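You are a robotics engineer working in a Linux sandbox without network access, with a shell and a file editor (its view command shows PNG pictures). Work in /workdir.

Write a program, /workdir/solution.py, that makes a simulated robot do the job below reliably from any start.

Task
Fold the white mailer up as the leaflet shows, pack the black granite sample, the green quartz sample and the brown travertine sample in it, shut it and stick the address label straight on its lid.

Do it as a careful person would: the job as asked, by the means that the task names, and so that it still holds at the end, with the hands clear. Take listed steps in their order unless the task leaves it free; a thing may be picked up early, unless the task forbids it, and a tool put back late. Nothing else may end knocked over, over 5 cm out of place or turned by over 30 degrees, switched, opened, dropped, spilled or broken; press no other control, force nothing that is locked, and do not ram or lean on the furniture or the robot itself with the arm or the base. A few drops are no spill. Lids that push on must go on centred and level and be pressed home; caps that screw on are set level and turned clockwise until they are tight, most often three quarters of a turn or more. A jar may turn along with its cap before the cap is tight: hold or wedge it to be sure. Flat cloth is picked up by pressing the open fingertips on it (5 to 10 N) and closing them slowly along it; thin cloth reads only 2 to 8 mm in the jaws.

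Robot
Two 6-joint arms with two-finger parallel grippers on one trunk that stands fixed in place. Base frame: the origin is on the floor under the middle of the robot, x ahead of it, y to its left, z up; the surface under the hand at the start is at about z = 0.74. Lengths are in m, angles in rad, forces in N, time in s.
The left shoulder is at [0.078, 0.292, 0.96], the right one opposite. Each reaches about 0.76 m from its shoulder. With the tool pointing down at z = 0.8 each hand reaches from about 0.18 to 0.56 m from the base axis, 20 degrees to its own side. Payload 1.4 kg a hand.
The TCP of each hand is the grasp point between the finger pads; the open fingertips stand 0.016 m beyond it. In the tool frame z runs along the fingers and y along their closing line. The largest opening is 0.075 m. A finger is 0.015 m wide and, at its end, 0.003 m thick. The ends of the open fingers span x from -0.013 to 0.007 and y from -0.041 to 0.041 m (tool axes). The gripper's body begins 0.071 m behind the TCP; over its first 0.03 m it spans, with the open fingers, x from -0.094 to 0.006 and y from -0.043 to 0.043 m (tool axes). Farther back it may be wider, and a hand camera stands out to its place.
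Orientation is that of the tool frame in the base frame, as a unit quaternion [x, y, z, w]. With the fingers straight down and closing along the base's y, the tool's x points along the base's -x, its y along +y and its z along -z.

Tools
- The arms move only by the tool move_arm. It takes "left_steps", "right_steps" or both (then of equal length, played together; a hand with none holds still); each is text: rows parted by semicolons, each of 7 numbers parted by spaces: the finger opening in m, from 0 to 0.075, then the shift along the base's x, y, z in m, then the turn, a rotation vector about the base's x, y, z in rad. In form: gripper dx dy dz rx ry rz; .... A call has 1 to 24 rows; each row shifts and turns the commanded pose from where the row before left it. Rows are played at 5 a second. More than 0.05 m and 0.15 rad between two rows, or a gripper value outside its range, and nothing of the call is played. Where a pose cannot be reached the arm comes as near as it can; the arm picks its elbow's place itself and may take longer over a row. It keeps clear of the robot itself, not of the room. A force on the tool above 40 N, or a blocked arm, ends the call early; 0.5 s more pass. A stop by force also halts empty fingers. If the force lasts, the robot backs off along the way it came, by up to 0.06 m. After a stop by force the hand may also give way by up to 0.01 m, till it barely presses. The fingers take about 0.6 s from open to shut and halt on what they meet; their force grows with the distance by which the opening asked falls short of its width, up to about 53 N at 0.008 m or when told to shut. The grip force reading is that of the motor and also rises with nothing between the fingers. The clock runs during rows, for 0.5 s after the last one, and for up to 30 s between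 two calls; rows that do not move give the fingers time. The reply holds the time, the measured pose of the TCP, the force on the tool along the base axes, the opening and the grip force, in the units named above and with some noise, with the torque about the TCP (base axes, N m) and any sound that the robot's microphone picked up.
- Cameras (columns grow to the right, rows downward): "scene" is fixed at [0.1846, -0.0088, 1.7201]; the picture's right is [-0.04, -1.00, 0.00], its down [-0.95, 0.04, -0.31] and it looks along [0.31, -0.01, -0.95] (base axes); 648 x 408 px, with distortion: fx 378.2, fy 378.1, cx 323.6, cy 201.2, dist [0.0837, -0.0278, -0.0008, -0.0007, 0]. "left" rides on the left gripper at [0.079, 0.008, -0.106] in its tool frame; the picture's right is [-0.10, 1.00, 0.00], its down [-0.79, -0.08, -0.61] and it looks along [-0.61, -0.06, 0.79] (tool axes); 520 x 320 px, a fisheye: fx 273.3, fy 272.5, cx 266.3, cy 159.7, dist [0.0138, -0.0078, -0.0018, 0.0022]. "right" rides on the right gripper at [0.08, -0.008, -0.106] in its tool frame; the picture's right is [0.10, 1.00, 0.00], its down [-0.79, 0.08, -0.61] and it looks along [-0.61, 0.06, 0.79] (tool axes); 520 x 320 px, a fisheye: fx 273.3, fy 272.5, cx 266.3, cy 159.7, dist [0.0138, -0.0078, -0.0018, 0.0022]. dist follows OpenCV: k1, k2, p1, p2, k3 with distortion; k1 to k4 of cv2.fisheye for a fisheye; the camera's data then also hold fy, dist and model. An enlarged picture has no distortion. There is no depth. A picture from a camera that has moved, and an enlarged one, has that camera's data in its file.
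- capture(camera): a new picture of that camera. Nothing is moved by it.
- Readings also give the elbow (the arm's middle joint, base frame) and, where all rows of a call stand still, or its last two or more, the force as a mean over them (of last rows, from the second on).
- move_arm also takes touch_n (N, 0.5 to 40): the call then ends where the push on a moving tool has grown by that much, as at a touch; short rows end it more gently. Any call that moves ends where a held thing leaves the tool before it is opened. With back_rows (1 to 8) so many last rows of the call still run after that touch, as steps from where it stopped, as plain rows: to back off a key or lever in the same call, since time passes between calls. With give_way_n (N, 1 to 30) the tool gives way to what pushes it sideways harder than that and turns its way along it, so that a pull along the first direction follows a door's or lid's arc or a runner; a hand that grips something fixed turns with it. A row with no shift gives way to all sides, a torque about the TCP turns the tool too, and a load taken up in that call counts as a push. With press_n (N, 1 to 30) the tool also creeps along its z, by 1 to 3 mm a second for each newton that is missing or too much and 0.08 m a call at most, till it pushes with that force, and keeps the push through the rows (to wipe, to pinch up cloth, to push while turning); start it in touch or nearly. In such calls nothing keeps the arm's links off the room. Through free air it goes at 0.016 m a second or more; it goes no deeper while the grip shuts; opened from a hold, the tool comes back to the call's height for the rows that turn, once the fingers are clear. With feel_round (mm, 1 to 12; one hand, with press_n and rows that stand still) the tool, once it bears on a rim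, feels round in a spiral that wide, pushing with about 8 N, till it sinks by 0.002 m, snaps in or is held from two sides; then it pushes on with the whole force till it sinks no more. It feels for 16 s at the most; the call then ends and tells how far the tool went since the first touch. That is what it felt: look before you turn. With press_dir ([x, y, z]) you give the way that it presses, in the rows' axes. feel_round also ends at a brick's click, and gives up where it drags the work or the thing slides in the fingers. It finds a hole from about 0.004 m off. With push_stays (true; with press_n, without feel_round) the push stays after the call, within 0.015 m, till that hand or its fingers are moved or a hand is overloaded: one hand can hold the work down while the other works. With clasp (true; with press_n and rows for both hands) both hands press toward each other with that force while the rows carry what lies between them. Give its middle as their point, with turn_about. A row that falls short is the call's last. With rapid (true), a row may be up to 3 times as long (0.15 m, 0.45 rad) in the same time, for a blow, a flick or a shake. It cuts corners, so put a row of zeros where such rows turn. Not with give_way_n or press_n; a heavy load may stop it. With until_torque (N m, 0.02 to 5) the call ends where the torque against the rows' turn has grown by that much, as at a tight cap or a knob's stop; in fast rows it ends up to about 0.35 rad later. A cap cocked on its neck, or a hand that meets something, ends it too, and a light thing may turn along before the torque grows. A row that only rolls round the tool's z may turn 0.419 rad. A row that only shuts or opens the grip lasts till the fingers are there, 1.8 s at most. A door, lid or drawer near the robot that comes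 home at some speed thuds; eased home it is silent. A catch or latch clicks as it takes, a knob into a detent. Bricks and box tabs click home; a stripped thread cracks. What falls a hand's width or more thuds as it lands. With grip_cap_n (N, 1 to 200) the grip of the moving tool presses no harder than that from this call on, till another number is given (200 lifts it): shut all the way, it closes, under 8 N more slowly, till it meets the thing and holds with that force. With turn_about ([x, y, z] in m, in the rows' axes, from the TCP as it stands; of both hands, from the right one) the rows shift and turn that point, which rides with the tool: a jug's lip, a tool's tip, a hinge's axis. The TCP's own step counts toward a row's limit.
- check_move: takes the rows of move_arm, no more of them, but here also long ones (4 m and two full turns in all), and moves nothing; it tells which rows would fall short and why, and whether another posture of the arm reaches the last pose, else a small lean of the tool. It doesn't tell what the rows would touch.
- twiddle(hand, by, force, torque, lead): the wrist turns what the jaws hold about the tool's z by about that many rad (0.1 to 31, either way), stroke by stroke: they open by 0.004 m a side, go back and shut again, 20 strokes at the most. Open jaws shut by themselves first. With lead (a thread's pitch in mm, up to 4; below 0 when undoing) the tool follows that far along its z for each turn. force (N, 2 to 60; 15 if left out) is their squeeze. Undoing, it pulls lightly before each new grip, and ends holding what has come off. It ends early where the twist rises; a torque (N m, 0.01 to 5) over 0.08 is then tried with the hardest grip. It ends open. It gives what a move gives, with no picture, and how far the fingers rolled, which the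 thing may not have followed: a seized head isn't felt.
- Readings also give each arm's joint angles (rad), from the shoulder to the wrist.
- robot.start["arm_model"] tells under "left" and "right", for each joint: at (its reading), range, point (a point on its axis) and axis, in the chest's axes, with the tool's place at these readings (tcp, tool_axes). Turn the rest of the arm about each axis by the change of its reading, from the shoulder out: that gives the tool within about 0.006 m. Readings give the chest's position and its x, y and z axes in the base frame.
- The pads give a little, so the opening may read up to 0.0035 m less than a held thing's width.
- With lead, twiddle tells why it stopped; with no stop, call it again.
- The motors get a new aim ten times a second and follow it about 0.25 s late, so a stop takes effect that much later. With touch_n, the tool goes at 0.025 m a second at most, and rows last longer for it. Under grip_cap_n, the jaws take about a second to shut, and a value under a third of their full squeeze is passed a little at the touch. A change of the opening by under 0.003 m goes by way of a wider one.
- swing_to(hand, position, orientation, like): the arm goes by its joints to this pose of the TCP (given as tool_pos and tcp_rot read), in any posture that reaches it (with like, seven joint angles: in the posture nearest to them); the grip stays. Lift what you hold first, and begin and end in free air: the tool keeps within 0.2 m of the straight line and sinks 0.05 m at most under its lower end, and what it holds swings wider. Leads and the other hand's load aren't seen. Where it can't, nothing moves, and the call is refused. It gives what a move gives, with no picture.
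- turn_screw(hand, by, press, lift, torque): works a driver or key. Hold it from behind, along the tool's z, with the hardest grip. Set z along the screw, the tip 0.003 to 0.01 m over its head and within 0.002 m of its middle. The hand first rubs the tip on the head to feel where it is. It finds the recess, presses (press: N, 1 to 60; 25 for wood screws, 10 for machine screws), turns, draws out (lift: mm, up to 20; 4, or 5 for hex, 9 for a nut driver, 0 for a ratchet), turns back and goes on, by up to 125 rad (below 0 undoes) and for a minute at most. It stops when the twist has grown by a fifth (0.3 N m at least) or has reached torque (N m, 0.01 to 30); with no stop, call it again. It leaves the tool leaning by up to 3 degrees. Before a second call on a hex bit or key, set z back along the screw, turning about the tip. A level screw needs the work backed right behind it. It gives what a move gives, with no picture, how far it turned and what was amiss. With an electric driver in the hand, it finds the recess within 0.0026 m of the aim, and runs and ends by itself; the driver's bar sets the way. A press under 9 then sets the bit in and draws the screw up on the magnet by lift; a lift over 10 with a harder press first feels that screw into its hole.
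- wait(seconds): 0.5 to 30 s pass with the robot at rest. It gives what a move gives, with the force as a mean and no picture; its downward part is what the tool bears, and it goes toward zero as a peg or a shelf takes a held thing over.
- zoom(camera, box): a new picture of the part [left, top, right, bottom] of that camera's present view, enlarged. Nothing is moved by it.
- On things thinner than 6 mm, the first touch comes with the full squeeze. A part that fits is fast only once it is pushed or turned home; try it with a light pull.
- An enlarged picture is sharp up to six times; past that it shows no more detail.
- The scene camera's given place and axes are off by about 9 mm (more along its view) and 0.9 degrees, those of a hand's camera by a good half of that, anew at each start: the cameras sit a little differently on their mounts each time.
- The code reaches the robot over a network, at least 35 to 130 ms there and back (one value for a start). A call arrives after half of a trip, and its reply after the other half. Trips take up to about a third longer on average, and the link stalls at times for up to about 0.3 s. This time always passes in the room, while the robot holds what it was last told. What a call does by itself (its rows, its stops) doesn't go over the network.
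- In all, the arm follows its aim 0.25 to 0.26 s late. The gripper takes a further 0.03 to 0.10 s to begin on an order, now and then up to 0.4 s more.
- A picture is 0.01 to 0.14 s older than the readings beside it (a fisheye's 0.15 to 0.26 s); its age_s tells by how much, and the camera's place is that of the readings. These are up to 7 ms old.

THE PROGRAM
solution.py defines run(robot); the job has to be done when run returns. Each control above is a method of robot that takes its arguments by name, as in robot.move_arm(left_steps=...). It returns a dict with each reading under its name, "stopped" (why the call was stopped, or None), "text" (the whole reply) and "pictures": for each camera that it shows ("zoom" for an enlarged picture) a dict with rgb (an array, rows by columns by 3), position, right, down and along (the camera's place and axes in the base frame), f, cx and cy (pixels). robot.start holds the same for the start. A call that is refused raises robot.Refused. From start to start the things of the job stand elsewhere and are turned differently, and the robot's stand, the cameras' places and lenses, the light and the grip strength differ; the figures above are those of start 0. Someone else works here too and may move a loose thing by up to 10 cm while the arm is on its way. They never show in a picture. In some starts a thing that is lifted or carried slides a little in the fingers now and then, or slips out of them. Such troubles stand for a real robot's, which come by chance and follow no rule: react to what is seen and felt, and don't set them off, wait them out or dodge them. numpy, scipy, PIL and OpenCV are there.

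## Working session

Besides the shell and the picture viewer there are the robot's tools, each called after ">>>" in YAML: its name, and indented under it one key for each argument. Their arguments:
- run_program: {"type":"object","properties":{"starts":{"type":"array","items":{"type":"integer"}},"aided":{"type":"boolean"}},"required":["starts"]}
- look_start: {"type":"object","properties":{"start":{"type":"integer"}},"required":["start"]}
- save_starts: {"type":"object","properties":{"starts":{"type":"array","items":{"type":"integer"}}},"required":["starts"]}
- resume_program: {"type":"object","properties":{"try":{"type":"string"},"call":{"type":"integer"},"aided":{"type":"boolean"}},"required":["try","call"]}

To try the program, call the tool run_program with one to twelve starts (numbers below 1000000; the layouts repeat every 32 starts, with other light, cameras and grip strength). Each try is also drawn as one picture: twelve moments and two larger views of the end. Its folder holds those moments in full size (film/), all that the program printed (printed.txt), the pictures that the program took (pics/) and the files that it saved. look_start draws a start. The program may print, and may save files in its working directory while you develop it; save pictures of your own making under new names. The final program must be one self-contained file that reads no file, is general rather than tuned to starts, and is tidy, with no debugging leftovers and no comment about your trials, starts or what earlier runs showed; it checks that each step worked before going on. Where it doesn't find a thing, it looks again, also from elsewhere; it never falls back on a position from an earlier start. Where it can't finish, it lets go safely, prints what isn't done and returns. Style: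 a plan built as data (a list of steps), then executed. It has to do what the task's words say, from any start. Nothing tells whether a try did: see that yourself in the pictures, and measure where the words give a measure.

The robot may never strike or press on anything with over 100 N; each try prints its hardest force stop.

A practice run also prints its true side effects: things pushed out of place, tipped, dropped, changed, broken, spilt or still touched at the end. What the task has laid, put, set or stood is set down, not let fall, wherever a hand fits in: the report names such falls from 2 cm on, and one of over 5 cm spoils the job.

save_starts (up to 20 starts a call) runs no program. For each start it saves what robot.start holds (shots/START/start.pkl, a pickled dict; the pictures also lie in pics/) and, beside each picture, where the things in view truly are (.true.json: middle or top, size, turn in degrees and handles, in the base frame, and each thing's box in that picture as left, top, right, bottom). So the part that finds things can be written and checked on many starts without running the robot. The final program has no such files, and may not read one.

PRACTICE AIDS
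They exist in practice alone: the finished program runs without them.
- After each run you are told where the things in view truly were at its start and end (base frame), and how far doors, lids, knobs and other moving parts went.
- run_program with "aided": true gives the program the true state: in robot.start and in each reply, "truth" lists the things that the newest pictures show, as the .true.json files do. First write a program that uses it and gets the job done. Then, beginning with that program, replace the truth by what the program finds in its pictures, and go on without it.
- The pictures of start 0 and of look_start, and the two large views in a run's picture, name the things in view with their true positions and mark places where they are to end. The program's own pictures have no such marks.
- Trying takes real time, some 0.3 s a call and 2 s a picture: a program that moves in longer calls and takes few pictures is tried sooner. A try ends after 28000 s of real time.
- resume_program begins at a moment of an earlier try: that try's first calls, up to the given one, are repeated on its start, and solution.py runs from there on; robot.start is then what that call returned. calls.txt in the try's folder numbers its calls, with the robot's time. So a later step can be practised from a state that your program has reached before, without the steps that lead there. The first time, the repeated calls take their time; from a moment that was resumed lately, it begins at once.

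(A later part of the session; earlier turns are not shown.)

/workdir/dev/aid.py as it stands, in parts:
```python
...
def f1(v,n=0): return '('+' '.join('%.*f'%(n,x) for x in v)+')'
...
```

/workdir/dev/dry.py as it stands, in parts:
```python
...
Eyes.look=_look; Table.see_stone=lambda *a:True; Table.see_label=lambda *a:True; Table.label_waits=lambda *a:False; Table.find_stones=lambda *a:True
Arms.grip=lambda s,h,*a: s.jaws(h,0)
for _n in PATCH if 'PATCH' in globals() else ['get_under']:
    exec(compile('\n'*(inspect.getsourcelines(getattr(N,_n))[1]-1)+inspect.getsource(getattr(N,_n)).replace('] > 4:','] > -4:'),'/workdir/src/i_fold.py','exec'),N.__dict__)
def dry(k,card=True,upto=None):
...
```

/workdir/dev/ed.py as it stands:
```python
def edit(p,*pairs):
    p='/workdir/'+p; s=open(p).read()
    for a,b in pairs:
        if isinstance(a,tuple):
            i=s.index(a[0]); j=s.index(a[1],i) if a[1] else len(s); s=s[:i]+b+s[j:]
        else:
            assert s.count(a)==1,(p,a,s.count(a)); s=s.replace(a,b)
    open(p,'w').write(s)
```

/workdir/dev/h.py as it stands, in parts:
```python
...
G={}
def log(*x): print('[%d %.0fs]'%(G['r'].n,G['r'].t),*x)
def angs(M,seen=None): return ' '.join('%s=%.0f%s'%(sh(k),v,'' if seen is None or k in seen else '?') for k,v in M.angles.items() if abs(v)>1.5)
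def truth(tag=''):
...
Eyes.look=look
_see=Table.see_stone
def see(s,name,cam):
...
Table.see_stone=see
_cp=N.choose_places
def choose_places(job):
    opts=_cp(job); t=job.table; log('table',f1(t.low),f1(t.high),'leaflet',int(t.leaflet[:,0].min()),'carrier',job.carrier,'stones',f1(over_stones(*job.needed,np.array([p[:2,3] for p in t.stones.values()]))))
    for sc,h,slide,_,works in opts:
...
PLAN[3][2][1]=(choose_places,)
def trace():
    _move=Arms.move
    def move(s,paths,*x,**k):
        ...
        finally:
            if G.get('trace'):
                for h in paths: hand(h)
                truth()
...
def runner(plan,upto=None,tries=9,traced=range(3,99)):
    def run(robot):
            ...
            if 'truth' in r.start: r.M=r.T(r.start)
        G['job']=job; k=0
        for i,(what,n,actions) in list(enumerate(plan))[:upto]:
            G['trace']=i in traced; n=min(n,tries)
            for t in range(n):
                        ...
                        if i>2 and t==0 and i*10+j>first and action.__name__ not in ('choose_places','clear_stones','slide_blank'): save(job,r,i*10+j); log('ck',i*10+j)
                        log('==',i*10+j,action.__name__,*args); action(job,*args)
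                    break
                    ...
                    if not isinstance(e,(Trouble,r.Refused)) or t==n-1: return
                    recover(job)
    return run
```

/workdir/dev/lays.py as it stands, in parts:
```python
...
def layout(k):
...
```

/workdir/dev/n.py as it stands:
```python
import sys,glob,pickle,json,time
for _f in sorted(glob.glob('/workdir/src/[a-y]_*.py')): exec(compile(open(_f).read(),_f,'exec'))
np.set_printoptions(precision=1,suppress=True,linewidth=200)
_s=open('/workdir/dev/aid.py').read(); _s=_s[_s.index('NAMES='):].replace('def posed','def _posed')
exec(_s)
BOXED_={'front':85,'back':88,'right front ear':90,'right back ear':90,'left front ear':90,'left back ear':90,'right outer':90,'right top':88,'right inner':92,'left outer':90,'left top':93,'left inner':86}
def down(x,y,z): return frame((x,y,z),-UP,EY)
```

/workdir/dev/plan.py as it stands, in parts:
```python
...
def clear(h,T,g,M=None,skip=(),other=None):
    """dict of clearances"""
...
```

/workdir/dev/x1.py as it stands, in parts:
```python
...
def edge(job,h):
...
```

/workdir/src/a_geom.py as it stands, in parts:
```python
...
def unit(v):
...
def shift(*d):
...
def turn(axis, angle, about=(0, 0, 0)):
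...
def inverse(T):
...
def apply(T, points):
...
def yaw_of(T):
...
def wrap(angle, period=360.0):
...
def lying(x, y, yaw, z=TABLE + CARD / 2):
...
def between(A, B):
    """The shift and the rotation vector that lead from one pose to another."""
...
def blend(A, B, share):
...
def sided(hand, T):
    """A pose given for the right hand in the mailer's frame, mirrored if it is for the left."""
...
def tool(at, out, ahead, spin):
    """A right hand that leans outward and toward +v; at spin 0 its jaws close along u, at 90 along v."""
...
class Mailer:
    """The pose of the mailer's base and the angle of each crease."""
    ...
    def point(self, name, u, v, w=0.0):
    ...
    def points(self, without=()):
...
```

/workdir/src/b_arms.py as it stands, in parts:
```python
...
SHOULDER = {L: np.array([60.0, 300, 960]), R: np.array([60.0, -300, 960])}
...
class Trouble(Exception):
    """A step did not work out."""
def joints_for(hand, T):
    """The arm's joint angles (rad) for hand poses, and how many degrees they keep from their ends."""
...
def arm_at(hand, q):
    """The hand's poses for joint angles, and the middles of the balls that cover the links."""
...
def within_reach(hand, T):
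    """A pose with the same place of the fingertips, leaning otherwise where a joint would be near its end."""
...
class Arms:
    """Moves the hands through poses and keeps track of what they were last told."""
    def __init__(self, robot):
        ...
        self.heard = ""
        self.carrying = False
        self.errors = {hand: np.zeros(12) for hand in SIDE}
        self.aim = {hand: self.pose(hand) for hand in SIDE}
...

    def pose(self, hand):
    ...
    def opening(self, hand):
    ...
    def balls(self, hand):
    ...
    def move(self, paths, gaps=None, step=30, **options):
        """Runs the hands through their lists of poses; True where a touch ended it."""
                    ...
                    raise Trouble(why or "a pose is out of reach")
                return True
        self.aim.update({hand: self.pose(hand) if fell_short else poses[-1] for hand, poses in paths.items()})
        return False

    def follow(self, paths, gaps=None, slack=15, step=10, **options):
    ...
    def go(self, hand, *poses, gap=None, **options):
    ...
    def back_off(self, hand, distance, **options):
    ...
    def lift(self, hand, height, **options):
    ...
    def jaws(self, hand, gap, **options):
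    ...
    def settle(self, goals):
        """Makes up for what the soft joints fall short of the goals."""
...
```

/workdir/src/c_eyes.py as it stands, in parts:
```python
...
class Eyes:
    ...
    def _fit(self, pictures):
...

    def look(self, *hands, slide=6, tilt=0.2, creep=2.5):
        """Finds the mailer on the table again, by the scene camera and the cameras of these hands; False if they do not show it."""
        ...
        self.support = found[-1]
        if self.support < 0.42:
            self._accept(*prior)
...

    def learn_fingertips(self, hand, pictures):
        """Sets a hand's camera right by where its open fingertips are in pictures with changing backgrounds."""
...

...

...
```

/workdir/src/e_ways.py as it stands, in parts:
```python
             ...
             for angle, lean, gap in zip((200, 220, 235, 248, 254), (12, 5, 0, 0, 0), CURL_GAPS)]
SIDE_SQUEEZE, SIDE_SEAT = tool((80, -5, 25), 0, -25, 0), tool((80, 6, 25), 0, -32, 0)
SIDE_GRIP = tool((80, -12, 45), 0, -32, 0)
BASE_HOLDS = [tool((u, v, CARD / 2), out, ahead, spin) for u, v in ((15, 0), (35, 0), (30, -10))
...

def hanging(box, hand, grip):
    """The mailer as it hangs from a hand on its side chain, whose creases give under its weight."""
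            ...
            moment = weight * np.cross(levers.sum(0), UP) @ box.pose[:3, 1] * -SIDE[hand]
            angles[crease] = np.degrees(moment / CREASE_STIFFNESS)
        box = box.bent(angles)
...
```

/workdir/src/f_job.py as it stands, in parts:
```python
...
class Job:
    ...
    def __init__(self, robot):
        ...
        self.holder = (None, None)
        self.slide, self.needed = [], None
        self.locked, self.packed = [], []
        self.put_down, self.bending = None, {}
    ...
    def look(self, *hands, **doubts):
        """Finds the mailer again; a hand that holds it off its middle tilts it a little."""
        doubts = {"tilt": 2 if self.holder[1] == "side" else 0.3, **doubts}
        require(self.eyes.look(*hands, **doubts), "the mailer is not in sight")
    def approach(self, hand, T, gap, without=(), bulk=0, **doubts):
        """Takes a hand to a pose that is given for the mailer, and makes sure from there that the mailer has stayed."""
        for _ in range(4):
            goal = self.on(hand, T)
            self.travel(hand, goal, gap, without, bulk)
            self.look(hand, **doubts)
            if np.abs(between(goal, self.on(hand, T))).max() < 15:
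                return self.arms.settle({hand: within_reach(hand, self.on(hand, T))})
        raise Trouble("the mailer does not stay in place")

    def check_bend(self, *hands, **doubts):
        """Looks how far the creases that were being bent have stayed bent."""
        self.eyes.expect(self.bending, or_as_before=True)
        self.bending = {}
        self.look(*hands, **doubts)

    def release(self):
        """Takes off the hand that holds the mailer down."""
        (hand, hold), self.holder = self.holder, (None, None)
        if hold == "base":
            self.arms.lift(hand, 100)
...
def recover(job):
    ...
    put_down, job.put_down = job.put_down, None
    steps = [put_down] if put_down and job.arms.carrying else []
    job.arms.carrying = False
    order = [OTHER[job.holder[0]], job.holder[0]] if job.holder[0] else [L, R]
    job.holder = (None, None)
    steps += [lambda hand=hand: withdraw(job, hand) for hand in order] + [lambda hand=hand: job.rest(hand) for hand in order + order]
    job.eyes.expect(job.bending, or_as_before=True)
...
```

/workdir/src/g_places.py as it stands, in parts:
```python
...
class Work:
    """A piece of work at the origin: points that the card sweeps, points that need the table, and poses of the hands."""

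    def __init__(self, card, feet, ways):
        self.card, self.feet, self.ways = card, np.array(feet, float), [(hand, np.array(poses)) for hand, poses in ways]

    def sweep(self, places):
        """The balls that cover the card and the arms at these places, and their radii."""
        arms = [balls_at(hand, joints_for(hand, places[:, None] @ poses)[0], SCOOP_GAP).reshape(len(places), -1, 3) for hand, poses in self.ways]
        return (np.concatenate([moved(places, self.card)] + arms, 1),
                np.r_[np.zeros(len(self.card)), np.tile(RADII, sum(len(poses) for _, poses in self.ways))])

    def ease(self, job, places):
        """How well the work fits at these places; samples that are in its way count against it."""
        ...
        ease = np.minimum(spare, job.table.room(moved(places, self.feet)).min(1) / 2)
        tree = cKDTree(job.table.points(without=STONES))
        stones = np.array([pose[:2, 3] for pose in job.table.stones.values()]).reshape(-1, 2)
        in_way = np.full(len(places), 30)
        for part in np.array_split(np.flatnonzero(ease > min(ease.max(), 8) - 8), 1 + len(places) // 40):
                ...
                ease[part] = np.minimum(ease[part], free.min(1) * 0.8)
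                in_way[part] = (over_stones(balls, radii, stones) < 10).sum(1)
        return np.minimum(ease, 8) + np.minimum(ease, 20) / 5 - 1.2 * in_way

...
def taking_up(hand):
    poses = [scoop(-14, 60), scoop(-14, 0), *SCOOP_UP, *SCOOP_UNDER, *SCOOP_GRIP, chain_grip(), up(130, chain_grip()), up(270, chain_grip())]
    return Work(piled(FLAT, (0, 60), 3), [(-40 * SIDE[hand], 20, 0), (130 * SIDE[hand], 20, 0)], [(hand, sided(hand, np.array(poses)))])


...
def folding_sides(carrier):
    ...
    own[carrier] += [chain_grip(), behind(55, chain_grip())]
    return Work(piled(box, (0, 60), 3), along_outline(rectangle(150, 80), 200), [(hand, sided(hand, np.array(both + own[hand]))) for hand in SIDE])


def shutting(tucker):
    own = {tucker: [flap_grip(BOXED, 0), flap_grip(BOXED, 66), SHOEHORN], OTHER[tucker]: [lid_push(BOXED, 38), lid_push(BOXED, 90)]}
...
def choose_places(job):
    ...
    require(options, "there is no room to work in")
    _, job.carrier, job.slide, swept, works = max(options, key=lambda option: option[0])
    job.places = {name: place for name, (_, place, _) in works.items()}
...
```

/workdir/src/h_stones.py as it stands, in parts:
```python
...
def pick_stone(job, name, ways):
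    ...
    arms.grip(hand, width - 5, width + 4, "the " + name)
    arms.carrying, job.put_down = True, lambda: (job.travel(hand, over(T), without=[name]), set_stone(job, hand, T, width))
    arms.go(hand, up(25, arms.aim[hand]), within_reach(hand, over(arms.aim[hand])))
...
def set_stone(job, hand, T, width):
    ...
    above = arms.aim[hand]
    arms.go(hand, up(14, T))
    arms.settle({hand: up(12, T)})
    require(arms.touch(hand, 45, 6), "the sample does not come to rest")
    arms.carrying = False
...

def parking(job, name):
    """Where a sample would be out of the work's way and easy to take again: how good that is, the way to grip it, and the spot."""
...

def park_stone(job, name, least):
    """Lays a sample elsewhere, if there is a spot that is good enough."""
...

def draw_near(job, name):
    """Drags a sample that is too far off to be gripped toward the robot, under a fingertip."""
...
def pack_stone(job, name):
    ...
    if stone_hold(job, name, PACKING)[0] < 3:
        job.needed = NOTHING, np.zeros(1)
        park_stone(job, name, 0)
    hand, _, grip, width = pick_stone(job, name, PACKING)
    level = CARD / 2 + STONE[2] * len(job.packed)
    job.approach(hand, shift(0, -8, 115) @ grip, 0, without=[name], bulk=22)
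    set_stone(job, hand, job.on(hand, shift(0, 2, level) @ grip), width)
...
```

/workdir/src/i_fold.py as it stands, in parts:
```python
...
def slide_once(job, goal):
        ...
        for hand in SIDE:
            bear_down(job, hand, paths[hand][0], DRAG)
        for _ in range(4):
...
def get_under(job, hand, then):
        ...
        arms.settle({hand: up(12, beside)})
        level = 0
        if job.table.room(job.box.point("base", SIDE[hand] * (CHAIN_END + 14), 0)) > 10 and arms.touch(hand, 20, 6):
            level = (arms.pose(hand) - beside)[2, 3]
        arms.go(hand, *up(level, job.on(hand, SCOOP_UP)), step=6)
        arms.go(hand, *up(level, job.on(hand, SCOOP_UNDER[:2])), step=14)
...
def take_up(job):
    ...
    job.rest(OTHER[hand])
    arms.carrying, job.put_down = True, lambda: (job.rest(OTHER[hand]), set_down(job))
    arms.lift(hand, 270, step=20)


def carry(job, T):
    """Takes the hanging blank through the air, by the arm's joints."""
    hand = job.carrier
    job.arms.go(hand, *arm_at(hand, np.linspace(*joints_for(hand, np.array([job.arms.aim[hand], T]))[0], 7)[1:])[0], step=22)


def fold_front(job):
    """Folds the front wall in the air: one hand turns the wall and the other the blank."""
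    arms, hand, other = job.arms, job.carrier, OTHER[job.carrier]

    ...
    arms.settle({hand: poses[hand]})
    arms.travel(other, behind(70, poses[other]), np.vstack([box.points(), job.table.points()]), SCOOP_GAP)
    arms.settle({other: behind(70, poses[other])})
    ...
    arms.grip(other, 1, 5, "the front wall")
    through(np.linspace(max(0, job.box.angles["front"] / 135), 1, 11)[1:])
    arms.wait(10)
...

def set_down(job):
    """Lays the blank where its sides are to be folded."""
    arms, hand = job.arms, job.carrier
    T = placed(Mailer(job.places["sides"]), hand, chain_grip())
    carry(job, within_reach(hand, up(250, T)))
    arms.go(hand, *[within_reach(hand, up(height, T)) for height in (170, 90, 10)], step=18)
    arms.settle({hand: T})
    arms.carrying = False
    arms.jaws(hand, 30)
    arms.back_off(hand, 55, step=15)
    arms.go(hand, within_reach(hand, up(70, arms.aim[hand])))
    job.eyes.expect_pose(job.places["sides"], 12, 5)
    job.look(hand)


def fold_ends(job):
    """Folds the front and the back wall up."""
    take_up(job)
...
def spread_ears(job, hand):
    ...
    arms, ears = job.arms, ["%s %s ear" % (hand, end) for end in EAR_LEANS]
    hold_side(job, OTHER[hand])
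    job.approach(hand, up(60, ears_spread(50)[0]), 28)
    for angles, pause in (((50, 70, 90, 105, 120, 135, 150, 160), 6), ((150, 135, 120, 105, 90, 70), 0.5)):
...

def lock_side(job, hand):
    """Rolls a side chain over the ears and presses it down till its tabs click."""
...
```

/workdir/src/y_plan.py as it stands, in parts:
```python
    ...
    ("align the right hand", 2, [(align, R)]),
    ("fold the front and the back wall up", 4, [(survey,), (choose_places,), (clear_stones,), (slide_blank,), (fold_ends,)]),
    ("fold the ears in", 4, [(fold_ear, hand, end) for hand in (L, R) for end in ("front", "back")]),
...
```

```bash
cd /workdir
cd dev; python3 - <<'E'
from ed import edit
edit('src/i_fold.py',
(("def lock_side(job, hand):",None),'''def rolled(job, hand):
    return min(job.box.angles[hand + " outer"], job.box.angles[hand + " inner"]) > 80


def roll_side(job, hand):
    """Rolls a side chain over the ears and curls it down inside them."""
    arms = job.arms
    if job.locked:
        hold_side(job, OTHER[hand])
    else:
        brace_walls(job, OTHER[hand])
    job.approach(hand, behind(70, ROLL_OUTSIDE), WIDE)
    arms.go(hand, job.on(hand, ROLL_OUTSIDE))
    arms.settle({hand: job.on(hand, ROLL_OUTSIDE)})
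    job.bending = {hand + " outer": 65, hand + " top": 55, hand + " inner": 60}
    arms.go(hand, *job.on(hand, ROLL_OVER), step=12)
    for T, gap in zip(job.on(hand, ROLL_DOWN), CURL_GAPS):
        arms.go(hand, T, gap=gap, step=8, grip_cap_n=25)


def lock_side(job, hand):
    """Squeezes a rolled side flat, so that its tabs are over their slots, then eases the grip and bears down till they click."""
    arms = job.arms
    if rolled(job, hand):
        job.approach(hand, behind(75, SIDE_SEAT), 30)
    else:
        roll_side(job, hand)
    arms.heard = ""
    arms.go(hand, job.on(hand, shift(-5, 0, 0) @ SIDE_SEAT), step=10)
    arms.go(hand, *[job.on(hand, SIDE_SEAT)] * 2, gap=14, grip_cap_n=200)
    for first, ease in ((True, 7), (False, 4), (False, 12), (False, 7)):
        arms.grip(hand, 5, 12, "the side")
        job.bending = {}
        job.eyes.expect({hand + " outer": 90, hand + " top": 70, hand + " inner": 109, **{hand + " %s ear" % end: 90 for end in ENDS}}, 2)
        arms.jaws(hand, 0, grip_cap_n=ease)
        if first:
            arms.touch(hand, 30, 10)
        arms.press(hand, 18)
        if "click" in arms.heard:
            break
        arms.jaws(hand, 16)
    else:
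        raise Trouble("the %s side has not clicked home" % hand)
    job.eyes.expect({hand + " top": 90, hand + " inner": 90}, 2)
    job.locked.append(hand)
    arms.grip(hand, 5, 12, "the side")
    job.release()
    job.holder = (hand, "side")
'''),
('''    hold_side(job, OTHER[hand])
    job.approach(hand, up(60, ears_spread''','''    if job.box.angles[hand + " outer"] > 25:
        return
    hold_side(job, OTHER[hand])
    job.approach(hand, up(60, ears_spread'''),
# slide
(("        for _ in range(4):\n            steps = [blend(job.box.pose, goal","    return True\n\n\ndef slide_blank"),'''        for _ in range(4):
            steps = [blend(job.box.pose, goal, share) @ inverse(job.box.pose) for share in (0.25, 0.5, 0.75, 1)]
            tips = {hand: arms.pose(hand)[:3, 3] for hand in SIDE}
            outward = max(unit(apply(steps[-1], tip) - tip)[:2] @ unit((tip - SHOULDER[hand])[:2]) for hand, tip in tips.items()) > 0.3
            try:
                arms.move({hand: [shift(apply(step, tip) - tip) @ arms.aim[hand] for step in steps] for hand, tip in tips.items()},
                          step=5 if outward else 10, press_n=DRAG - 5 * outward, press_dir=[0, 0, -1], push_stays=True)
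            except Trouble:
                break
            finally:
                job.eyes.expect_pose(blend(job.box.pose, goal, 0.7), 8 + apart(job.box.pose, goal) / 4, 5)
            job.look(creep=0)
            if apart(job.box.pose, goal) < 10:
                break
        eased = {hand: shift((arms.pose(hand) - arms.aim[hand])[:3, 3] * (1, 1, 0)) @ arms.aim[hand] for hand in SIDE}
        arms.move({hand: [up(20, eased[hand]), up(80, eased[hand])] for hand in SIDE})
        job.look(L, R, creep=0)
'''),
("bear_down(job, hand, paths[hand][0], DRAG)","bear_down(job, hand, paths[hand][0], DRAG - 5)"),
# get_under
(("        level = 0\n        if job.table.room","        arms.go(hand, *up(level, job.on(hand, SCOOP_UP))"),'''        level = (arms.pose(hand) - beside)[2, 3] if arms.touch(hand, 18, 6) else lower
'''),
('''    for _ in range(4):
        job.approach(hand, scoop(-14, 60), SCOOP_GAP)''','''    for lower in (0, 2, -2, 4):
        job.approach(hand, scoop(-14, 60), SCOOP_GAP)'''),
("    arms.carrying, job.put_down = True, lambda: (job.rest(OTHER[hand]), set_down(job))\n    arms.lift(hand, 270, step=20)",
 "    arms.carrying, job.put_down = hand, lambda: (job.rest(OTHER[hand]), set_down(job))\n    arms.lift(hand, 290, step=20)"),
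(("def carry(job, T):","def fold_front"),'''def carry(job, T):
    """Takes the hanging blank through the air by the arm's joints, high enough for its far end."""
    hand = job.carrier
    way = arm_at(hand, np.linspace(*joints_for(hand, np.array([job.arms.aim[hand], T]))[0], 7)[1:])[0]
    lowest = [hanging(job.box, hand, pose).points()[:, 2].min() for pose in way]
    job.arms.go(hand, *[within_reach(hand, up(max(0, TABLE + 40 - low), pose)) for pose, low in zip(way, lowest)], step=16)


'''),
(("    arms.travel(other, behind(70, poses[other]), np.vstack","    through(np.linspace(max(0"),'''    arms.travel(other, behind(70, poses[other]), np.vstack([box.points(), job.table.points()]), WIDE)
    box = job.eyes.look_aloft([hanging(job.box, hand, arms.pose(hand), give) for give in (1, 1.3, 1.6, 2)], other)
    T = placed(box, other, front_grip(facing(box, other)))
    arms.settle({other: behind(70, T)})
    arms.go(other, T)
    arms.grip(other, 1, 5, "the front wall")
    arms.go(other, poses[other], step=15)
'''),
("    arms.carrying = False\n    arms.jaws(other, 40)\n    arms.back_off(other, 70)\n    arms.carrying = True","    arms.carrying = None\n    arms.jaws(other, 40)\n    arms.back_off(other, 70)\n    arms.carrying = hand"),
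(("def set_down(job):","def fold_ends"),'''def set_down(job):
    """Lays the blank where its sides are to be folded, or back where it lay if it is still flat."""
    arms, hand = job.arms, job.carrier
    place = job.places["sides" if job.box.angles["back"] > 45 else "start"]
    T = placed(Mailer(place), hand, chain_grip())
    carry(job, within_reach(hand, up(250, T)))
    arms.go(hand, *[within_reach(hand, up(height, T)) for height in (250, 170, 90, 10)], step=18)
    arms.settle({hand: T})
    arms.carrying = None
    arms.go(hand, *[shift(place[:3, 0] * SIDE[hand] * out) @ T for out in (4, 8, 55)], gap=44, step=8)
    arms.go(hand, within_reach(hand, up(90, arms.aim[hand])))
    job.eyes.expect({hand + " " + name: 0 for name in CHAIN}, 3)
    job.eyes.expect_pose(place, 12, 5)
    job.look(hand)


'''))
edit('src/e_ways.py',
("def hanging(box, hand, grip):","def hanging(box, hand, grip, give=1):"),
("angles[crease] = np.degrees(moment / CREASE_STIFFNESS)","angles[crease] = give * np.degrees(moment / CREASE_STIFFNESS)"),
("SIDE_SQUEEZE, SIDE_SEAT = tool((80, -5, 25), 0, -25, 0), tool((80, 6, 25), 0, -32, 0)\nSIDE_GRIP = tool((80, -12, 45), 0, -32, 0)","SIDE_SEAT, SIDE_GRIP = tool((80, 6, 25), 0, -32, 0), tool((80, -12, 45), 0, -32, 0)"))
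edit('src/b_arms.py',("        self.carrying = False\n","        self.carrying = None\n"))
edit('src/f_job.py',
("    steps = [put_down] if put_down and job.arms.carrying else []\n    job.arms.carrying = False","    steps = [put_down] if put_down and job.arms.carrying and job.arms.opening(job.arms.carrying) > 1 else []\n    job.arms.carrying = None"),
('''        doubts = {"tilt": 2 if self.holder[1] == "side" else 0.3, **doubts}''','''        doubts = {"tilt": 2 if self.holder[1] == "side" else 0.3, "least": 0.33 if self.holder[0] else 0.42, **doubts}'''),
("        self.slide, self.needed = [], None\n","        self.slide, self.needed, self.stuck = [], None, []\n"))
edit('src/c_eyes.py',
("def look(self, *hands, slide=6, tilt=0.2, creep=2.5):","def look(self, *hands, slide=6, tilt=0.2, creep=2.5, least=0.42):"),
("if self.support < 0.42:","if self.support < least:"),
("    def learn_fingertips(",'''    def look_aloft(self, guesses, hand):
        """How the mailer hangs in the air, from some guesses; the first of them if the pictures do not tell."""
        prior = self.box, self.errors, self.doubt.copy()
        pictures, fits = [self.take(hand), self.take(around=np.vstack([box.points() for box in guesses]))], []
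        self._forget(np.arange(22), [6, 6, 6, 3, 3, 5] + [3] * 16)
        for self.box in guesses:
            fits.append(self._fit(pictures))
        self._accept(*prior)
        box, _, _, self.support = max(fits, key=lambda fit: fit[-1] + 0.05 * (fit is fits[0]))
        return box if self.support > 0.45 else guesses[0]

    def learn_fingertips('''))
edit('src/h_stones.py',
("arms.carrying, job.put_down = True, lambda","arms.carrying, job.put_down = hand, lambda"),
("    arms.carrying = False\n","    arms.carrying = None\n"))
E
grep -n "carrying" ../src/*.py | cut -c1-140
```

```text
../src/b_arms.py:162:        self.carrying = None
../src/b_arms.py:220:                if why and "left the tool" in why and not self.carrying:
../src/e_ways.py:140:    """The carrying hand's poses for poses of an unbent mailer in the room, given for the right hand."""
../src/f_job.py:100:    steps = [put_down] if put_down and job.arms.carrying and job.arms.opening(job.arms.carrying) > 1 else []
../src/f_job.py:101:    job.arms.carrying = None
../src/h_stones.py:65:    arms.carrying, job.put_down = hand, lambda: (job.travel(hand, over(T), without=[name]), set_stone(job, hand, T, wi
../src/h_stones.py:77:    arms.carrying = None
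../src/i_fold.py:111:    arms.carrying, job.put_down = hand, lambda: (job.rest(OTHER[hand]), set_down(job))
../src/i_fold.py:148:    arms.carrying = None
../src/i_fold.py:151:    arms.carrying = hand
../src/i_fold.py:176:    arms.carrying = None
```

```bash
cd /workdir/dev; python3 - <<'E'
from ed import edit
edit('src/g_places.py',
('''    """A piece of work at the origin: points that the card sweeps, points that need the table, and poses of the hands."""

    def __init__(self, card, feet, ways):
        self.card, self.feet, self.ways = card, np.array(feet, float), [(hand, np.array(poses)) for hand, poses in ways]
''','''    """A piece of work at the origin: points that the card sweeps, points that need the table, and poses of the hands.

    The side chains that a finger has to get under should not end right at the table's edge.
    """

    def __init__(self, card, feet, ways, scooped=()):
        self.card, self.feet, self.ways = card, np.array(feet, float), [(hand, np.array(poses)) for hand, poses in ways]
        self.ends = np.array([(SIDE[hand] * CHAIN_END, 0, 0) for hand in scooped]).reshape(-1, 3)
'''),
('''        tree = cKDTree(job.table.points(without=STONES))
        stones = np.array([pose[:2, 3] for pose in job.table.stones.values()]).reshape(-1, 2)
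        in_way = np.full(len(places), 30)''','''        ease = np.minimum(ease, 4 + np.abs(job.table.room(moved(places, self.ends)) - 10).min(1, initial=99) / 6)
        tree = cKDTree(job.table.points(without=STONES))
        stones = np.array([pose[:2, 3] for pose in job.table.stones.values()]).reshape(-1, 2)
        in_way = np.full(len(places), 99.0)'''),
("in_way[part] = (over_stones(balls, radii, stones) < 10).sum(1)","free = over_stones(balls, radii, stones)\n                in_way[part] = 1.2 * (free < 10).sum(1) + np.maximum(4 - free, 0) @ [name in job.stuck for name in job.table.stones]"),
("np.minimum(ease, 20) / 5 - 1.2 * in_way","np.minimum(ease, 20) / 5 - in_way"),
("[(hand, sided(hand, np.array(poses)))])\n","[(hand, sided(hand, np.array(poses)))], [hand])\n"),
("for hand in SIDE])\n\n\ndef shutting(","for hand in SIDE], SIDE)\n\n\ndef shutting("),
("def choose_places(job):\n    \"\"\"Settles which","def settle_places(job):\n    \"\"\"Settles which"),
)
edit('src/h_stones.py',
(("def park_stone(job, name, least):","def draw_near"),'''def park_stone(job, name, way, spot):
    hand, yaw, grip, width = pick_stone(job, name, [way])
    job.travel(hand, over(spot @ grip), without=[name], bulk=25)
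    set_stone(job, hand, spot @ grip, width)
    job.table.stones[name] = spot @ turn(UP, -yaw)


def clearing(job):
    """The moves for samples that lie in the way of the folding, or that the folded mailer would stand before.

    Also names those in the way for which there is no good spot.
    """
    moves, stuck, now = [], [], dict(job.table.stones)
    for name in sorted(STONES, key=lambda name: -stone_hold(job, name, ANY_WAY)[0]):
        free = over_stones(*job.needed, now[name][None, :2, 3])[0]
        if free < 4 or stone_hold(job, name, ANY_WAY, BOXED.at(job.places["sides"]))[0] < 3:
            score, way, spot = parking(job, name)
            stuck += [name] * bool(free < 4 and score < 1)
            if score > min(1, free / 2 + 2):
                moves.append((name, way, spot))
                job.table.stones[name] = spot
    job.table.stones = now
    return moves, stuck


def choose_places(job):
    """Settles the places for the work, round those samples that cannot be laid elsewhere."""
    job.stuck = []
    for _ in range(3):
        settle_places(job)
        job.moves, stuck = clearing(job)
        if set(stuck) <= set(job.stuck):
            return
        job.stuck.append([name for name in stuck if name not in job.stuck][-1])


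def clear_stones(job):
    for move in job.moves:
        park_stone(job, *move)


'''),
('''        job.needed = NOTHING, np.zeros(1)
        park_stone(job, name, 0)
''','''        job.needed = NOTHING, np.zeros(1)
        score, *move = parking(job, name)
        if score > 0:
            park_stone(job, name, *move)
'''))
edit('src/f_job.py',("self.slide, self.needed, self.stuck = [], None, []","self.slide, self.needed, self.stuck, self.moves = [], None, [], []"))
edit('dev/h.py',(("_cp=N.choose_places","def trace"),'''_sp=N.settle_places
def settle_places(job):
    opts=_sp(job); t=job.table; log('table',f1(t.low),f1(t.high),'leaflet',int(t.leaflet[:,0].min()),'carrier',job.carrier,'stuck',job.stuck)
    for sc,h,slide,_,works in opts:
        if h==job.carrier: log('     ',len(slide) and f1([*slide[0][:2,3],yaw_of(slide[0])]),*['%s%s%.0f'%(n,f1([*p[:2,3],yaw_of(p)]),s) for n,(w,p,s) in works.items()])
N.settle_places=settle_places
'''))
E
cat > pl.py <<'E'
from lays import *
import n as N
_sp=N.settle_places
def sp(job):
    opts=_sp(job)
    for sc,h,slide,_,works in opts:
        if h==job.carrier: print('   ',h[0],[s[:5] for s in job.stuck],len(slide),*['%s%s%.0f'%(n[:2],f1([*p[:2,3],yaw_of(p)]),s) for n,(w,p,s) in works.items()])
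N.settle_places=sp
for k in map(int,sys.argv[1:]):
    job=layout(k); t=job.table; t0=time.time(); print('==',k,f1(t.low),f1(t.high),'leaf',int(t.leaflet[:,0].min()),'box',f1([*job.box.pose[:2,3],yaw_of(job.box.pose)]),'lab',f1(t.label[:2,3]))
    choose_places(job); mv={n:(w,s) for n,w,s in job.moves}
    print('   ',*['%s%s%.0f%s'%(n[:2],f1(p[:2,3]),over_stones(*job.needed,p[None,:2,3])[0],'' if n not in mv else '>%s%d%s%.0f'%(mv[n][0][0][0],mv[n][0][1],f1(mv[n][1][:2,3]),over_stones(*job.needed,mv[n][1][None,:2,3])[0])) for n,p in t.stones.items()],'%.0fs'%(time.time()-t0),flush=True)
E
export OMP_NUM_THREADS=1; (python3 pl.py 0 1 2 3 4 5 6 7 > /tmp/a.txt 2>&1 & python3 pl.py 8 9 10 11 12 13 14 15 > /tmp/b.txt 2>&1; wait); cat /tmp/a.txt /tmp/b.txt
```

```text
== 0 (382 -396) (1036 333) leaf 803 box (411 -19 -103) lab (633 -259)
    r [] 0 st(411 -19 -103)10 tw(20 0 0)11 to(340 -30 -16)11 si(435 60 -90)5
    bl(384 251)-8>r46(527 -316)18 gr(552 275)-14>l30(659 236)17 br(618 158)36 2s
== 1 (317 -448) (1025 272) leaf 806 box (440 -80 -91) lab (581 -359)
    l [] 0 st(440 -80 -91)10 tw(20 0 0)11 to(310 15 16)10 si(405 -45 -90)9
    bl(380 201)-14>l30(623 212)25 gr(598 92)9 br(731 86)54 2s
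== 2 (170 -299) (881 424) leaf 653 box (311 75 -110) lab (493 -184)
    r [] 2 st(330 150 -84)-0 tw(20 0 0)11 to(310 30 0)10 si(375 120 -95)2
    bl(271 343)-6>l30(263 -220)19 gr(495 332)-13>l30(599 368)21 br(365 357)-8>l30(491 380)15 7s
== 3 (269 -405) (977 318) leaf 757 box (435 -4 -99) lab (581 -343)
    r [] 0 st(435 -4 -99)8 tw(20 0 0)11 to(340 -30 -16)11 si(390 -45 -95)10
    bl(332 168)-7>l30(359 260)23 gr(453 278)7 br(586 218)22 4s
== 4 (219 -299) (924 424) leaf 725 box (436 118 -158) lab (455 -218)
    l [] 2 st(350 -30 -90)-3 tw(20 0 0)11 to(310 -15 4)10 si(375 135 -85)-1
    bl(342 319)-8>l30(563 392)8 gr(502 363)-13>l30(551 308)3 br(637 343)56 9s
== 5 (220 -399) (925 321) leaf 713 box (399 -21 -115) lab (530 -264)
    l [] 2 st(370 -60 -90)6 tw(20 0 0)11 to(310 15 16)10 si(390 45 -90)7
    bl(329 248)-7>r40(455 -340)19 gr(413 254)-10>l30(623 260)21 br(574 156)2>l30(599 176)28 7s
== 6 (168 -356) (879 364) leaf 677 box (320 8 -87) lab (436 -209)
    l [] 2 st(360 -30 -90)-6 tw(0 -40 0)10 to(310 -15 4)8 si(375 135 -85)-5
    l ['black'] 2 st(360 -30 -90)-6 tw(0 -40 0)10 to(310 -15 4)8 si(345 -75 -90)-18
    bl(232 290)27 gr(506 253)16 br(363 306)12 15s
== 7 (218 -352) (926 368) leaf 714 box (386 14 -75) lab (540 -224)
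    r [] 2 st(390 30 -96)7 tw(20 0 0)11 to(325 0 -8)10 si(375 90 -90)7
    bl(289 298)-7>l15(263 -196)15 gr(442 315)-7>l30(647 308)60 br(559 231)0>l30(599 236)22 5s
== 8 (222 -395) (924 322) leaf 704 box (353 -57 -74) lab (494 -294)
    l [] 2 st(370 -60 -90)7 tw(20 0 0)11 to(385 30 12)10 si(405 45 -90)7
    bl(306 256)-7>r40(635 -184)18 gr(606 199)10 br(462 224)-16>l30(659 272)43 6s
== 9 (266 -300) (980 420) leaf 727 box (410 33 -120) lab (597 -224)
    r [] 2 st(410 60 -96)8 tw(20 0 0)11 to(340 -30 -16)11 si(390 75 -90)9
    bl(316 275)-8>l30(623 260)22 gr(370 367)-7>l30(599 344)28 br(517 366)28 3s
== 10 (169 -300) (877 420) leaf 651 box (348 -2 -69) lab (505 -190)
    r [] 2 st(330 120 -84)1 tw(0 -40 0)10 to(310 30 0)10 si(375 120 -95)4
    r ['black'] 2 st(330 120 -84)-3 tw(0 -40 0)10 to(310 30 0)10 si(375 120 -95)4
    bl(242 345)0 gr(370 265)-4>l30(263 -208)24 br(547 289)-14>l30(623 320)18 14s
== 11 (260 -358) (980 368) leaf 721 box (435 -12 -107) lab (496 -267)
    l [] 2 st(370 -60 -90)6 tw(20 0 0)11 to(340 30 16)11 si(390 75 -85)7
    bl(443 299)-9>l30(575 332)5 gr(372 223)-16>l30(623 176)39 br(627 273)44 5s
== 12 (264 -408) (981 318) leaf 744 box (388 -75 -77) lab (621 -328)
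    l [] 2 st(410 -90 -84)9 tw(20 0 0)11 to(340 30 16)11 si(390 -60 -95)10
    bl(343 238)16 gr(490 260)6 br(600 201)25 2s
== 13 (215 -251) (929 469) leaf 720 box (384 168 -117) lab (504 -147)
    r [] 2 st(330 60 -84)2 tw(20 0 0)11 to(325 45 4)10 si(360 150 -90)0
    r ['black'] 2 st(330 60 -84)2 tw(20 0 0)11 to(325 45 4)10 si(375 -75 -95)-1
    bl(264 340)6 gr(357 400)6 br(597 297)45 11s
== 14 (319 -402) (1024 318) leaf 822 box (465 -46 -112) lab (617 -303)
    r [] 0 st(465 -46 -112)9 tw(20 0 0)11 to(415 -60 -16)10 si(390 -30 -90)9
    bl(375 166)-6>l30(635 272)74 gr(505 262)24 br(616 197)9 3s
== 15 (269 -400) (980 317) leaf 757 box (539 -141 36) lab (583 -346)
    l [] 2 st(410 -90 -84)2 tw(20 0 0)11 to(325 0 8)10 si(405 -45 -90)9
    bl(397 210)-16>l30(635 212)33 gr(499 185)-14>l30(551 248)20 br(614 117)0>l30(371 272)7 4s
```

```bash
cd /workdir/dev; python3 - <<'E'
from ed import edit
edit('src/h_stones.py',
(("def parking(job, name):","def draw_near"),'''def parking(job, name, needed=(NOTHING, np.zeros(1))):
    """Where a sample would be clear of the balls that the work needs, and easy to take again.

    Returns how good that is, the way to grip it, the spot for that grip and the sample's pose there.
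    """
    spots = np.mgrid[215:680:12, -460:480:12].reshape(2, -1).T
    spots = spots[job.table.room(spots) > 30]
    spots = spots[cKDTree(job.things(without=[name])[:, :2]).query(spots)[0] > 50]
    free = np.concatenate([over_stones(*needed, part) for part in np.array_split(spots, 40)])
    merit = np.minimum(np.minimum(free / 2 + 2, job.table.room(spots) / 2 - 13), 11)
    far = np.linalg.norm(spots - job.table.stones[name][:2, 3], axis=1)
    options = [(-99, None, None, job.table.stones[name])]
    for way in ANY_WAY:
        ease, hand, yaw, grip, width = stone_hold(job, name, [way])
        if ease > -2:
            poses = np.array([lying(*spot, np.degrees(np.arctan2(*(spot - SHOULDER[hand][:2])[::-1])) - 90, TABLE) for spot in spots])
            now = np.minimum(ease, grip_ease(job, job.box, hand, name, poses @ grip, 72))
            later = grip_ease(job, BOXED.at(job.places["sides"]), hand, name, poses @ stone_grip(), 72)
            scores = np.min([now, later, merit], 0) + 5 * np.minimum(now, 0) - far / 200 - way[2] / 5 - (width - STONE[0]) / 5
            options.append((scores.max(), way, poses[scores.argmax()], poses[scores.argmax()] @ turn(UP, -yaw)))
    return max(options, key=lambda option: option[0])


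def park_stone(job, name, way, spot, _):
    hand, yaw, grip, width = pick_stone(job, name, [way])
    job.travel(hand, over(spot @ grip), without=[name], bulk=25)
    set_stone(job, hand, spot @ grip, width)
    job.table.stones[name] = spot @ turn(UP, -yaw)


def clearing(job, needed):
    """The moves for samples that lie in the way of the folding, or that the folded mailer would stand before.

    A sample that is hard to grip may go by way of a handier spot.  Also tells how far each is still in the way.
    """
    moves, stones, now = [], job.table.stones, dict(job.table.stones)
    for name in sorted(STONES, key=lambda name: -stone_hold(job, name, ANY_WAY)[0]):
        free = over_stones(*needed, now[name][None, :2, 3])[0]
        if free < 4 or stone_hold(job, name, ANY_WAY, BOXED.at(job.places["sides"]))[0] < 3:
            steps = [parking(job, name, needed)]
            if free < 4 and steps[0][0] < 4:
                first = parking(job, name)
                stones[name] = first[-1]
                steps = max(steps, [first, parking(job, name, needed)], key=lambda way: min(step[0] for step in way) - 3 * len(way))
            good = min(step[0] for step in steps) > min(0, free / 2)
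            moves += [(name, *step[1:]) for step in steps if good]
            stones[name] = steps[-1][-1] if good else now[name]
    job.table.stones = now
    return moves, {name: max(0, 2 - over_stones(*needed, pose[None, :2, 3])[0]) for name, pose in stones.items()}


def choose_places(job):
    """Settles the places for the work, round those samples that cannot be laid elsewhere."""
    job.stuck, options = [], []
    for _ in range(3):
        ease, job.carrier, job.slide, job.places, needed = best_places(job)
        job.moves, in_way = clearing(job, needed)
        options.append((min(ease, 4) - sum(in_way.values()), job.carrier, job.slide, job.places, job.moves))
        worst = max(in_way, key=in_way.get)
        if not in_way[worst] or worst in job.stuck:
            break
        job.stuck.append(worst)
    _, job.carrier, job.slide, job.places, job.moves = max(options, key=lambda option: option[0])


def clear_stones(job):
    for move in job.moves:
        park_stone(job, *move)


'''),
("        job.needed = NOTHING, np.zeros(1)\n",""))
edit('src/g_places.py',
("def settle_places(job):\n    \"\"\"Settles which hand carries the blank, and where it is taken up, folded and set down.\"\"\"",
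 "def best_places(job):\n    \"\"\"The least ease of the work, the hand that carries the blank, the way it is slid, the places, and balls that cover all of it.\"\"\""),
(("    _, job.carrier, job.slide, swept, works = max(",None),'''    _, hand, slide, swept, works = max(options, key=lambda option: option[0])
    sweeps = [work.sweep(place[None]) for work, place, _ in works.values()] + [(swept[None], np.zeros(len(swept)))]
    needed = np.concatenate([balls[0] for balls, _ in sweeps]), np.concatenate([radii for _, radii in sweeps])
    ease = min(work.ease(job, place[None], 0)[0] for work, place, _ in works.values())
    return ease, hand, slide, {name: place for name, (_, place, _) in works.items()}, needed
'''),
("    def ease(self, job, places):","    def ease(self, job, places, care=1):"),
("np.minimum(ease, 20) / 5 - in_way","np.minimum(ease, 20) / 5 - care * in_way"))
edit('src/f_job.py',("self.slide, self.needed, self.stuck, self.moves = [], None, [], []","self.slide, self.stuck, self.moves = [], [], []"))
edit('dev/h.py',(("_sp=N.settle_places","def trace"),'''_cp=N.choose_places
def choose_places(job):
    _cp(job); t=job.table; log('table',f1(t.low),f1(t.high),'leaflet',int(t.leaflet[:,0].min()),'carrier',job.carrier,'stuck',job.stuck,'slide',len(job.slide),*['%s%s'%(n,f1([*p[:2,3],yaw_of(p)])) for n,p in job.places.items()],*['%s>%s%d%s'%(m[0][:2],m[1][0][0],m[1][1],f1(m[2][:2,3])) for m in job.moves])
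PLAN[3][2][1]=(choose_places,)
'''))
E
cat > pl.py <<'E'
from lays import *
import n as N
_bp=N.best_places; S=[]
def bp(job):
    o=_bp(job); S.append(o); return o
N.best_places=bp
for k in map(int,sys.argv[1:]):
    job=layout(k); t=job.table; t0=time.time(); S.clear()
    choose_places(job); o=[o for o in S if o[3] is job.places][0]; fin={**t.stones,**{m[0]:m[3] for m in job.moves}}
    print(k,'ease %.0f'%o[0],job.carrier[0],len(S),len(job.slide),*['%s%s'%(n[:2],f1([*p[:2,3],yaw_of(p)])) for n,p in job.places.items() if n!='twist'],*['%s>%s%d%s'%(m[0][:2],m[1][0][0],m[1][1],f1(m[2][:2,3])) for m in job.moves],'free',f1([over_stones(*o[4],p[None,:2,3])[0] for p in fin.values()]),'%.0fs'%(time.time()-t0),flush=True)
E
export OMP_NUM_THREADS=1; (python3 pl.py 0 1 2 3 4 5 6 7 > /tmp/a.txt 2>&1 & python3 pl.py 8 9 10 11 12 13 14 15 > /tmp/b.txt 2>&1; wait); cat /tmp/a.txt /tmp/b.txt
```

```text
0 ease 8 r 1 0 st(411 -19 -103) to(340 -30 -16) si(435 60 -90) gr>l30(659 236) bl>r46(527 -316) free (18 17 36) 2s
1 ease 10 l 1 0 st(440 -80 -91) to(310 15 16) si(405 -45 -90) bl>l30(623 212) free (25 9 54) 3s
2 ease 6 r 1 2 st(330 150 -84) to(310 30 0) si(375 120 -95) gr>l30(599 368) br>l0(491 380) bl>l30(263 -220) free (19 21 15) 9s
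3 ease 10 r 1 0 st(435 -4 -99) to(340 -30 -16) si(390 -45 -95) bl>l0(359 260) free (23 7 22) 4s
4 ease 2 l 1 2 st(350 -30 -90) to(310 -15 4) si(375 135 -85) gr>l15(551 308) bl>l15(563 392) free (8 3 56) 13s
5 ease 10 l 1 2 st(370 -60 -90) to(310 15 16) si(390 45 -90) br>l30(599 176) gr>l30(623 260) bl>r40(455 -340) free (19 21 28) 9s
6 ease -3 l 1 2 st(360 -30 -90) to(310 -15 4) si(375 135 -85) br>l15(575 308) bl>l-15(359 308) bl>l30(611 224) free (78 16 20) 10s
7 ease 10 r 1 2 st(390 30 -96) to(325 0 -8) si(375 90 -90) br>l30(599 236) gr>l30(647 308) bl>l0(359 308) bl>l30(263 -196) free (15 60 22) 6s
8 ease 10 l 1 2 st(370 -60 -90) to(385 30 12) si(405 45 -90) br>l30(659 272) bl>r40(635 -184) free (18 10 43) 8s
9 ease 11 r 1 2 st(410 60 -96) to(340 -30 -16) si(390 75 -90) gr>l30(599 344) bl>l30(623 260) free (22 28 28) 4s
10 ease 9 r 1 2 st(330 120 -84) to(310 30 0) si(375 120 -95) br>l30(623 320) gr>l30(263 -208) bl>l-15(359 344) bl>l0(479 380) free (9 24 18) 8s
11 ease 10 l 1 2 st(370 -60 -90) to(340 30 16) si(390 75 -85) gr>l30(623 176) bl>l15(575 332) free (5 39 44) 7s
12 ease 11 l 1 2 st(410 -90 -84) to(340 30 16) si(390 -60 -95) free (16 6 25) 3s
13 ease 4 r 1 2 st(330 60 -84) to(325 45 4) si(360 150 -90) gr>l15(563 416) bl>l-15(347 404) bl>l30(647 392) free (79 22 43) 7s
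14 ease 10 r 1 0 st(465 -46 -112) to(415 -60 -16) si(390 -30 -90) bl>l30(635 272) free (74 24 9) 3s
15 ease 10 l 1 2 st(410 -90 -84) to(325 0 8) si(405 -45 -90) gr>l15(551 248) bl>l30(635 212) br>l30(371 272) free (33 20 7) 6s
```

```bash
cd /workdir/dev; python3 - <<'E'
from ed import edit
edit('src/h_stones.py',
('''    arms.go(hand, up(14, T))
    arms.settle({hand: up(12, T)})
''','''    if arms.go(hand, up(18, T), touch_n=12):
        arms.go(hand, above)
        raise Trouble("the sample has met something on its way down")
    arms.settle({hand: up(16, T)})
'''))
edit('src/y_plan.py',('("fold the front and the back wall up", 4,','("fold the front and the back wall up", 6,'))
edit('dev/dry.py',("Arms.grip=lambda","Eyes.look_aloft=lambda s,g,h:g[0]; _sp=Arms.go\ndef _go(s,h,*p,**k):\n    if k.get('touch_n')==12: k.pop('touch_n')\n    return _sp(s,h,*p,**k)\nArms.go=_go\nArms.grip=lambda"))
edit('dev/h.py',("def log(*x): print('[%d %.0fs]'%(G['r'].n,G['r'].t),*x)","def log(*x): print('[%d %.0fs]'%(G['r'].n,G['r'].t),*x)\nT0=time.time()"),
("log('==',i*10+j,action.__name__,*args)","log('==',i*10+j,action.__name__,*args,'cpu%.0f wall%.0f'%(time.process_time(),time.time()-T0))"),
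("_see=Table.see_stone",'''_la=Eyes.look_aloft
def la(s,g,h):
    B=_la(s,g,h); M=G['r'].M
    if M is not None: p=lambda b:b.point('front',-50*SIDE[h]*-1,-96); log('aloft %.2f'%s.support,'model err',f1(p(g[0])-p(M)),'seen err',f1(p(B)-p(M)),f1(between(M.pose,B.pose)[3:]))
    return B
Eyes.look_aloft=la
_see=Table.see_stone'''),
("        G['job']=job; k=0\n","        G['job']=job; k=0\n        for a,v in (('stuck',[]),('moves',[])): job.__dict__.setdefault(a,v)\n"),
("                    recover(job)\n    return run","                    recover(job)\n        log('DONE'); truth()\n        for n,t in r.T.things.items():\n            if ('sample' in n or n=='address label') and 'goal' not in n and r.M is not None: log(n,f1(apply(inverse(r.M.pose),1000*np.array(t['centre']))),wrap(t['yaw']-yaw_of(r.M.pose),90))\n    return run"),
("            if G.get('trace'):\n","            if 'heard' in s.reply['text']: log('   ',re.search('heard.*',s.reply['text'])[0][:60])\n            if G.get('trace'):\n"))
E
export OMP_NUM_THREADS=1; (python3 dry.py n 6 13 > /tmp/a.txt 2>&1 & python3 dry.py n 4 5 > /tmp/b.txt 2>&1; wait); cat /tmp/a.txt /tmp/b.txt | cut -c1-330
```

```text
== 6 l l calls 362 t 741 cpu 32 
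   51 rollside:329R=thing4 rollside:330R=thing4
   103 tucklid:92L=arm7 tucklid:92R=arm7
== 13 r l calls 359 t 724 cpu 34 
   34 setdown:174R=thing4 setdown:177R=thing2
   51 lockside:363L=chest-1
   103 tucklid:92L=arm7 tucklid:92R=arm7
== 4 l l calls 362 t 736 cpu 36 
   34 takeup:112L=spare-1 carry:120L=spare1
   103 tucklid:92L=arm7 tucklid:92R=arm7
== 5 l l calls 363 t 740 cpu 34 
   103 tucklid:92L=arm7 tucklid:92R=arm7
```

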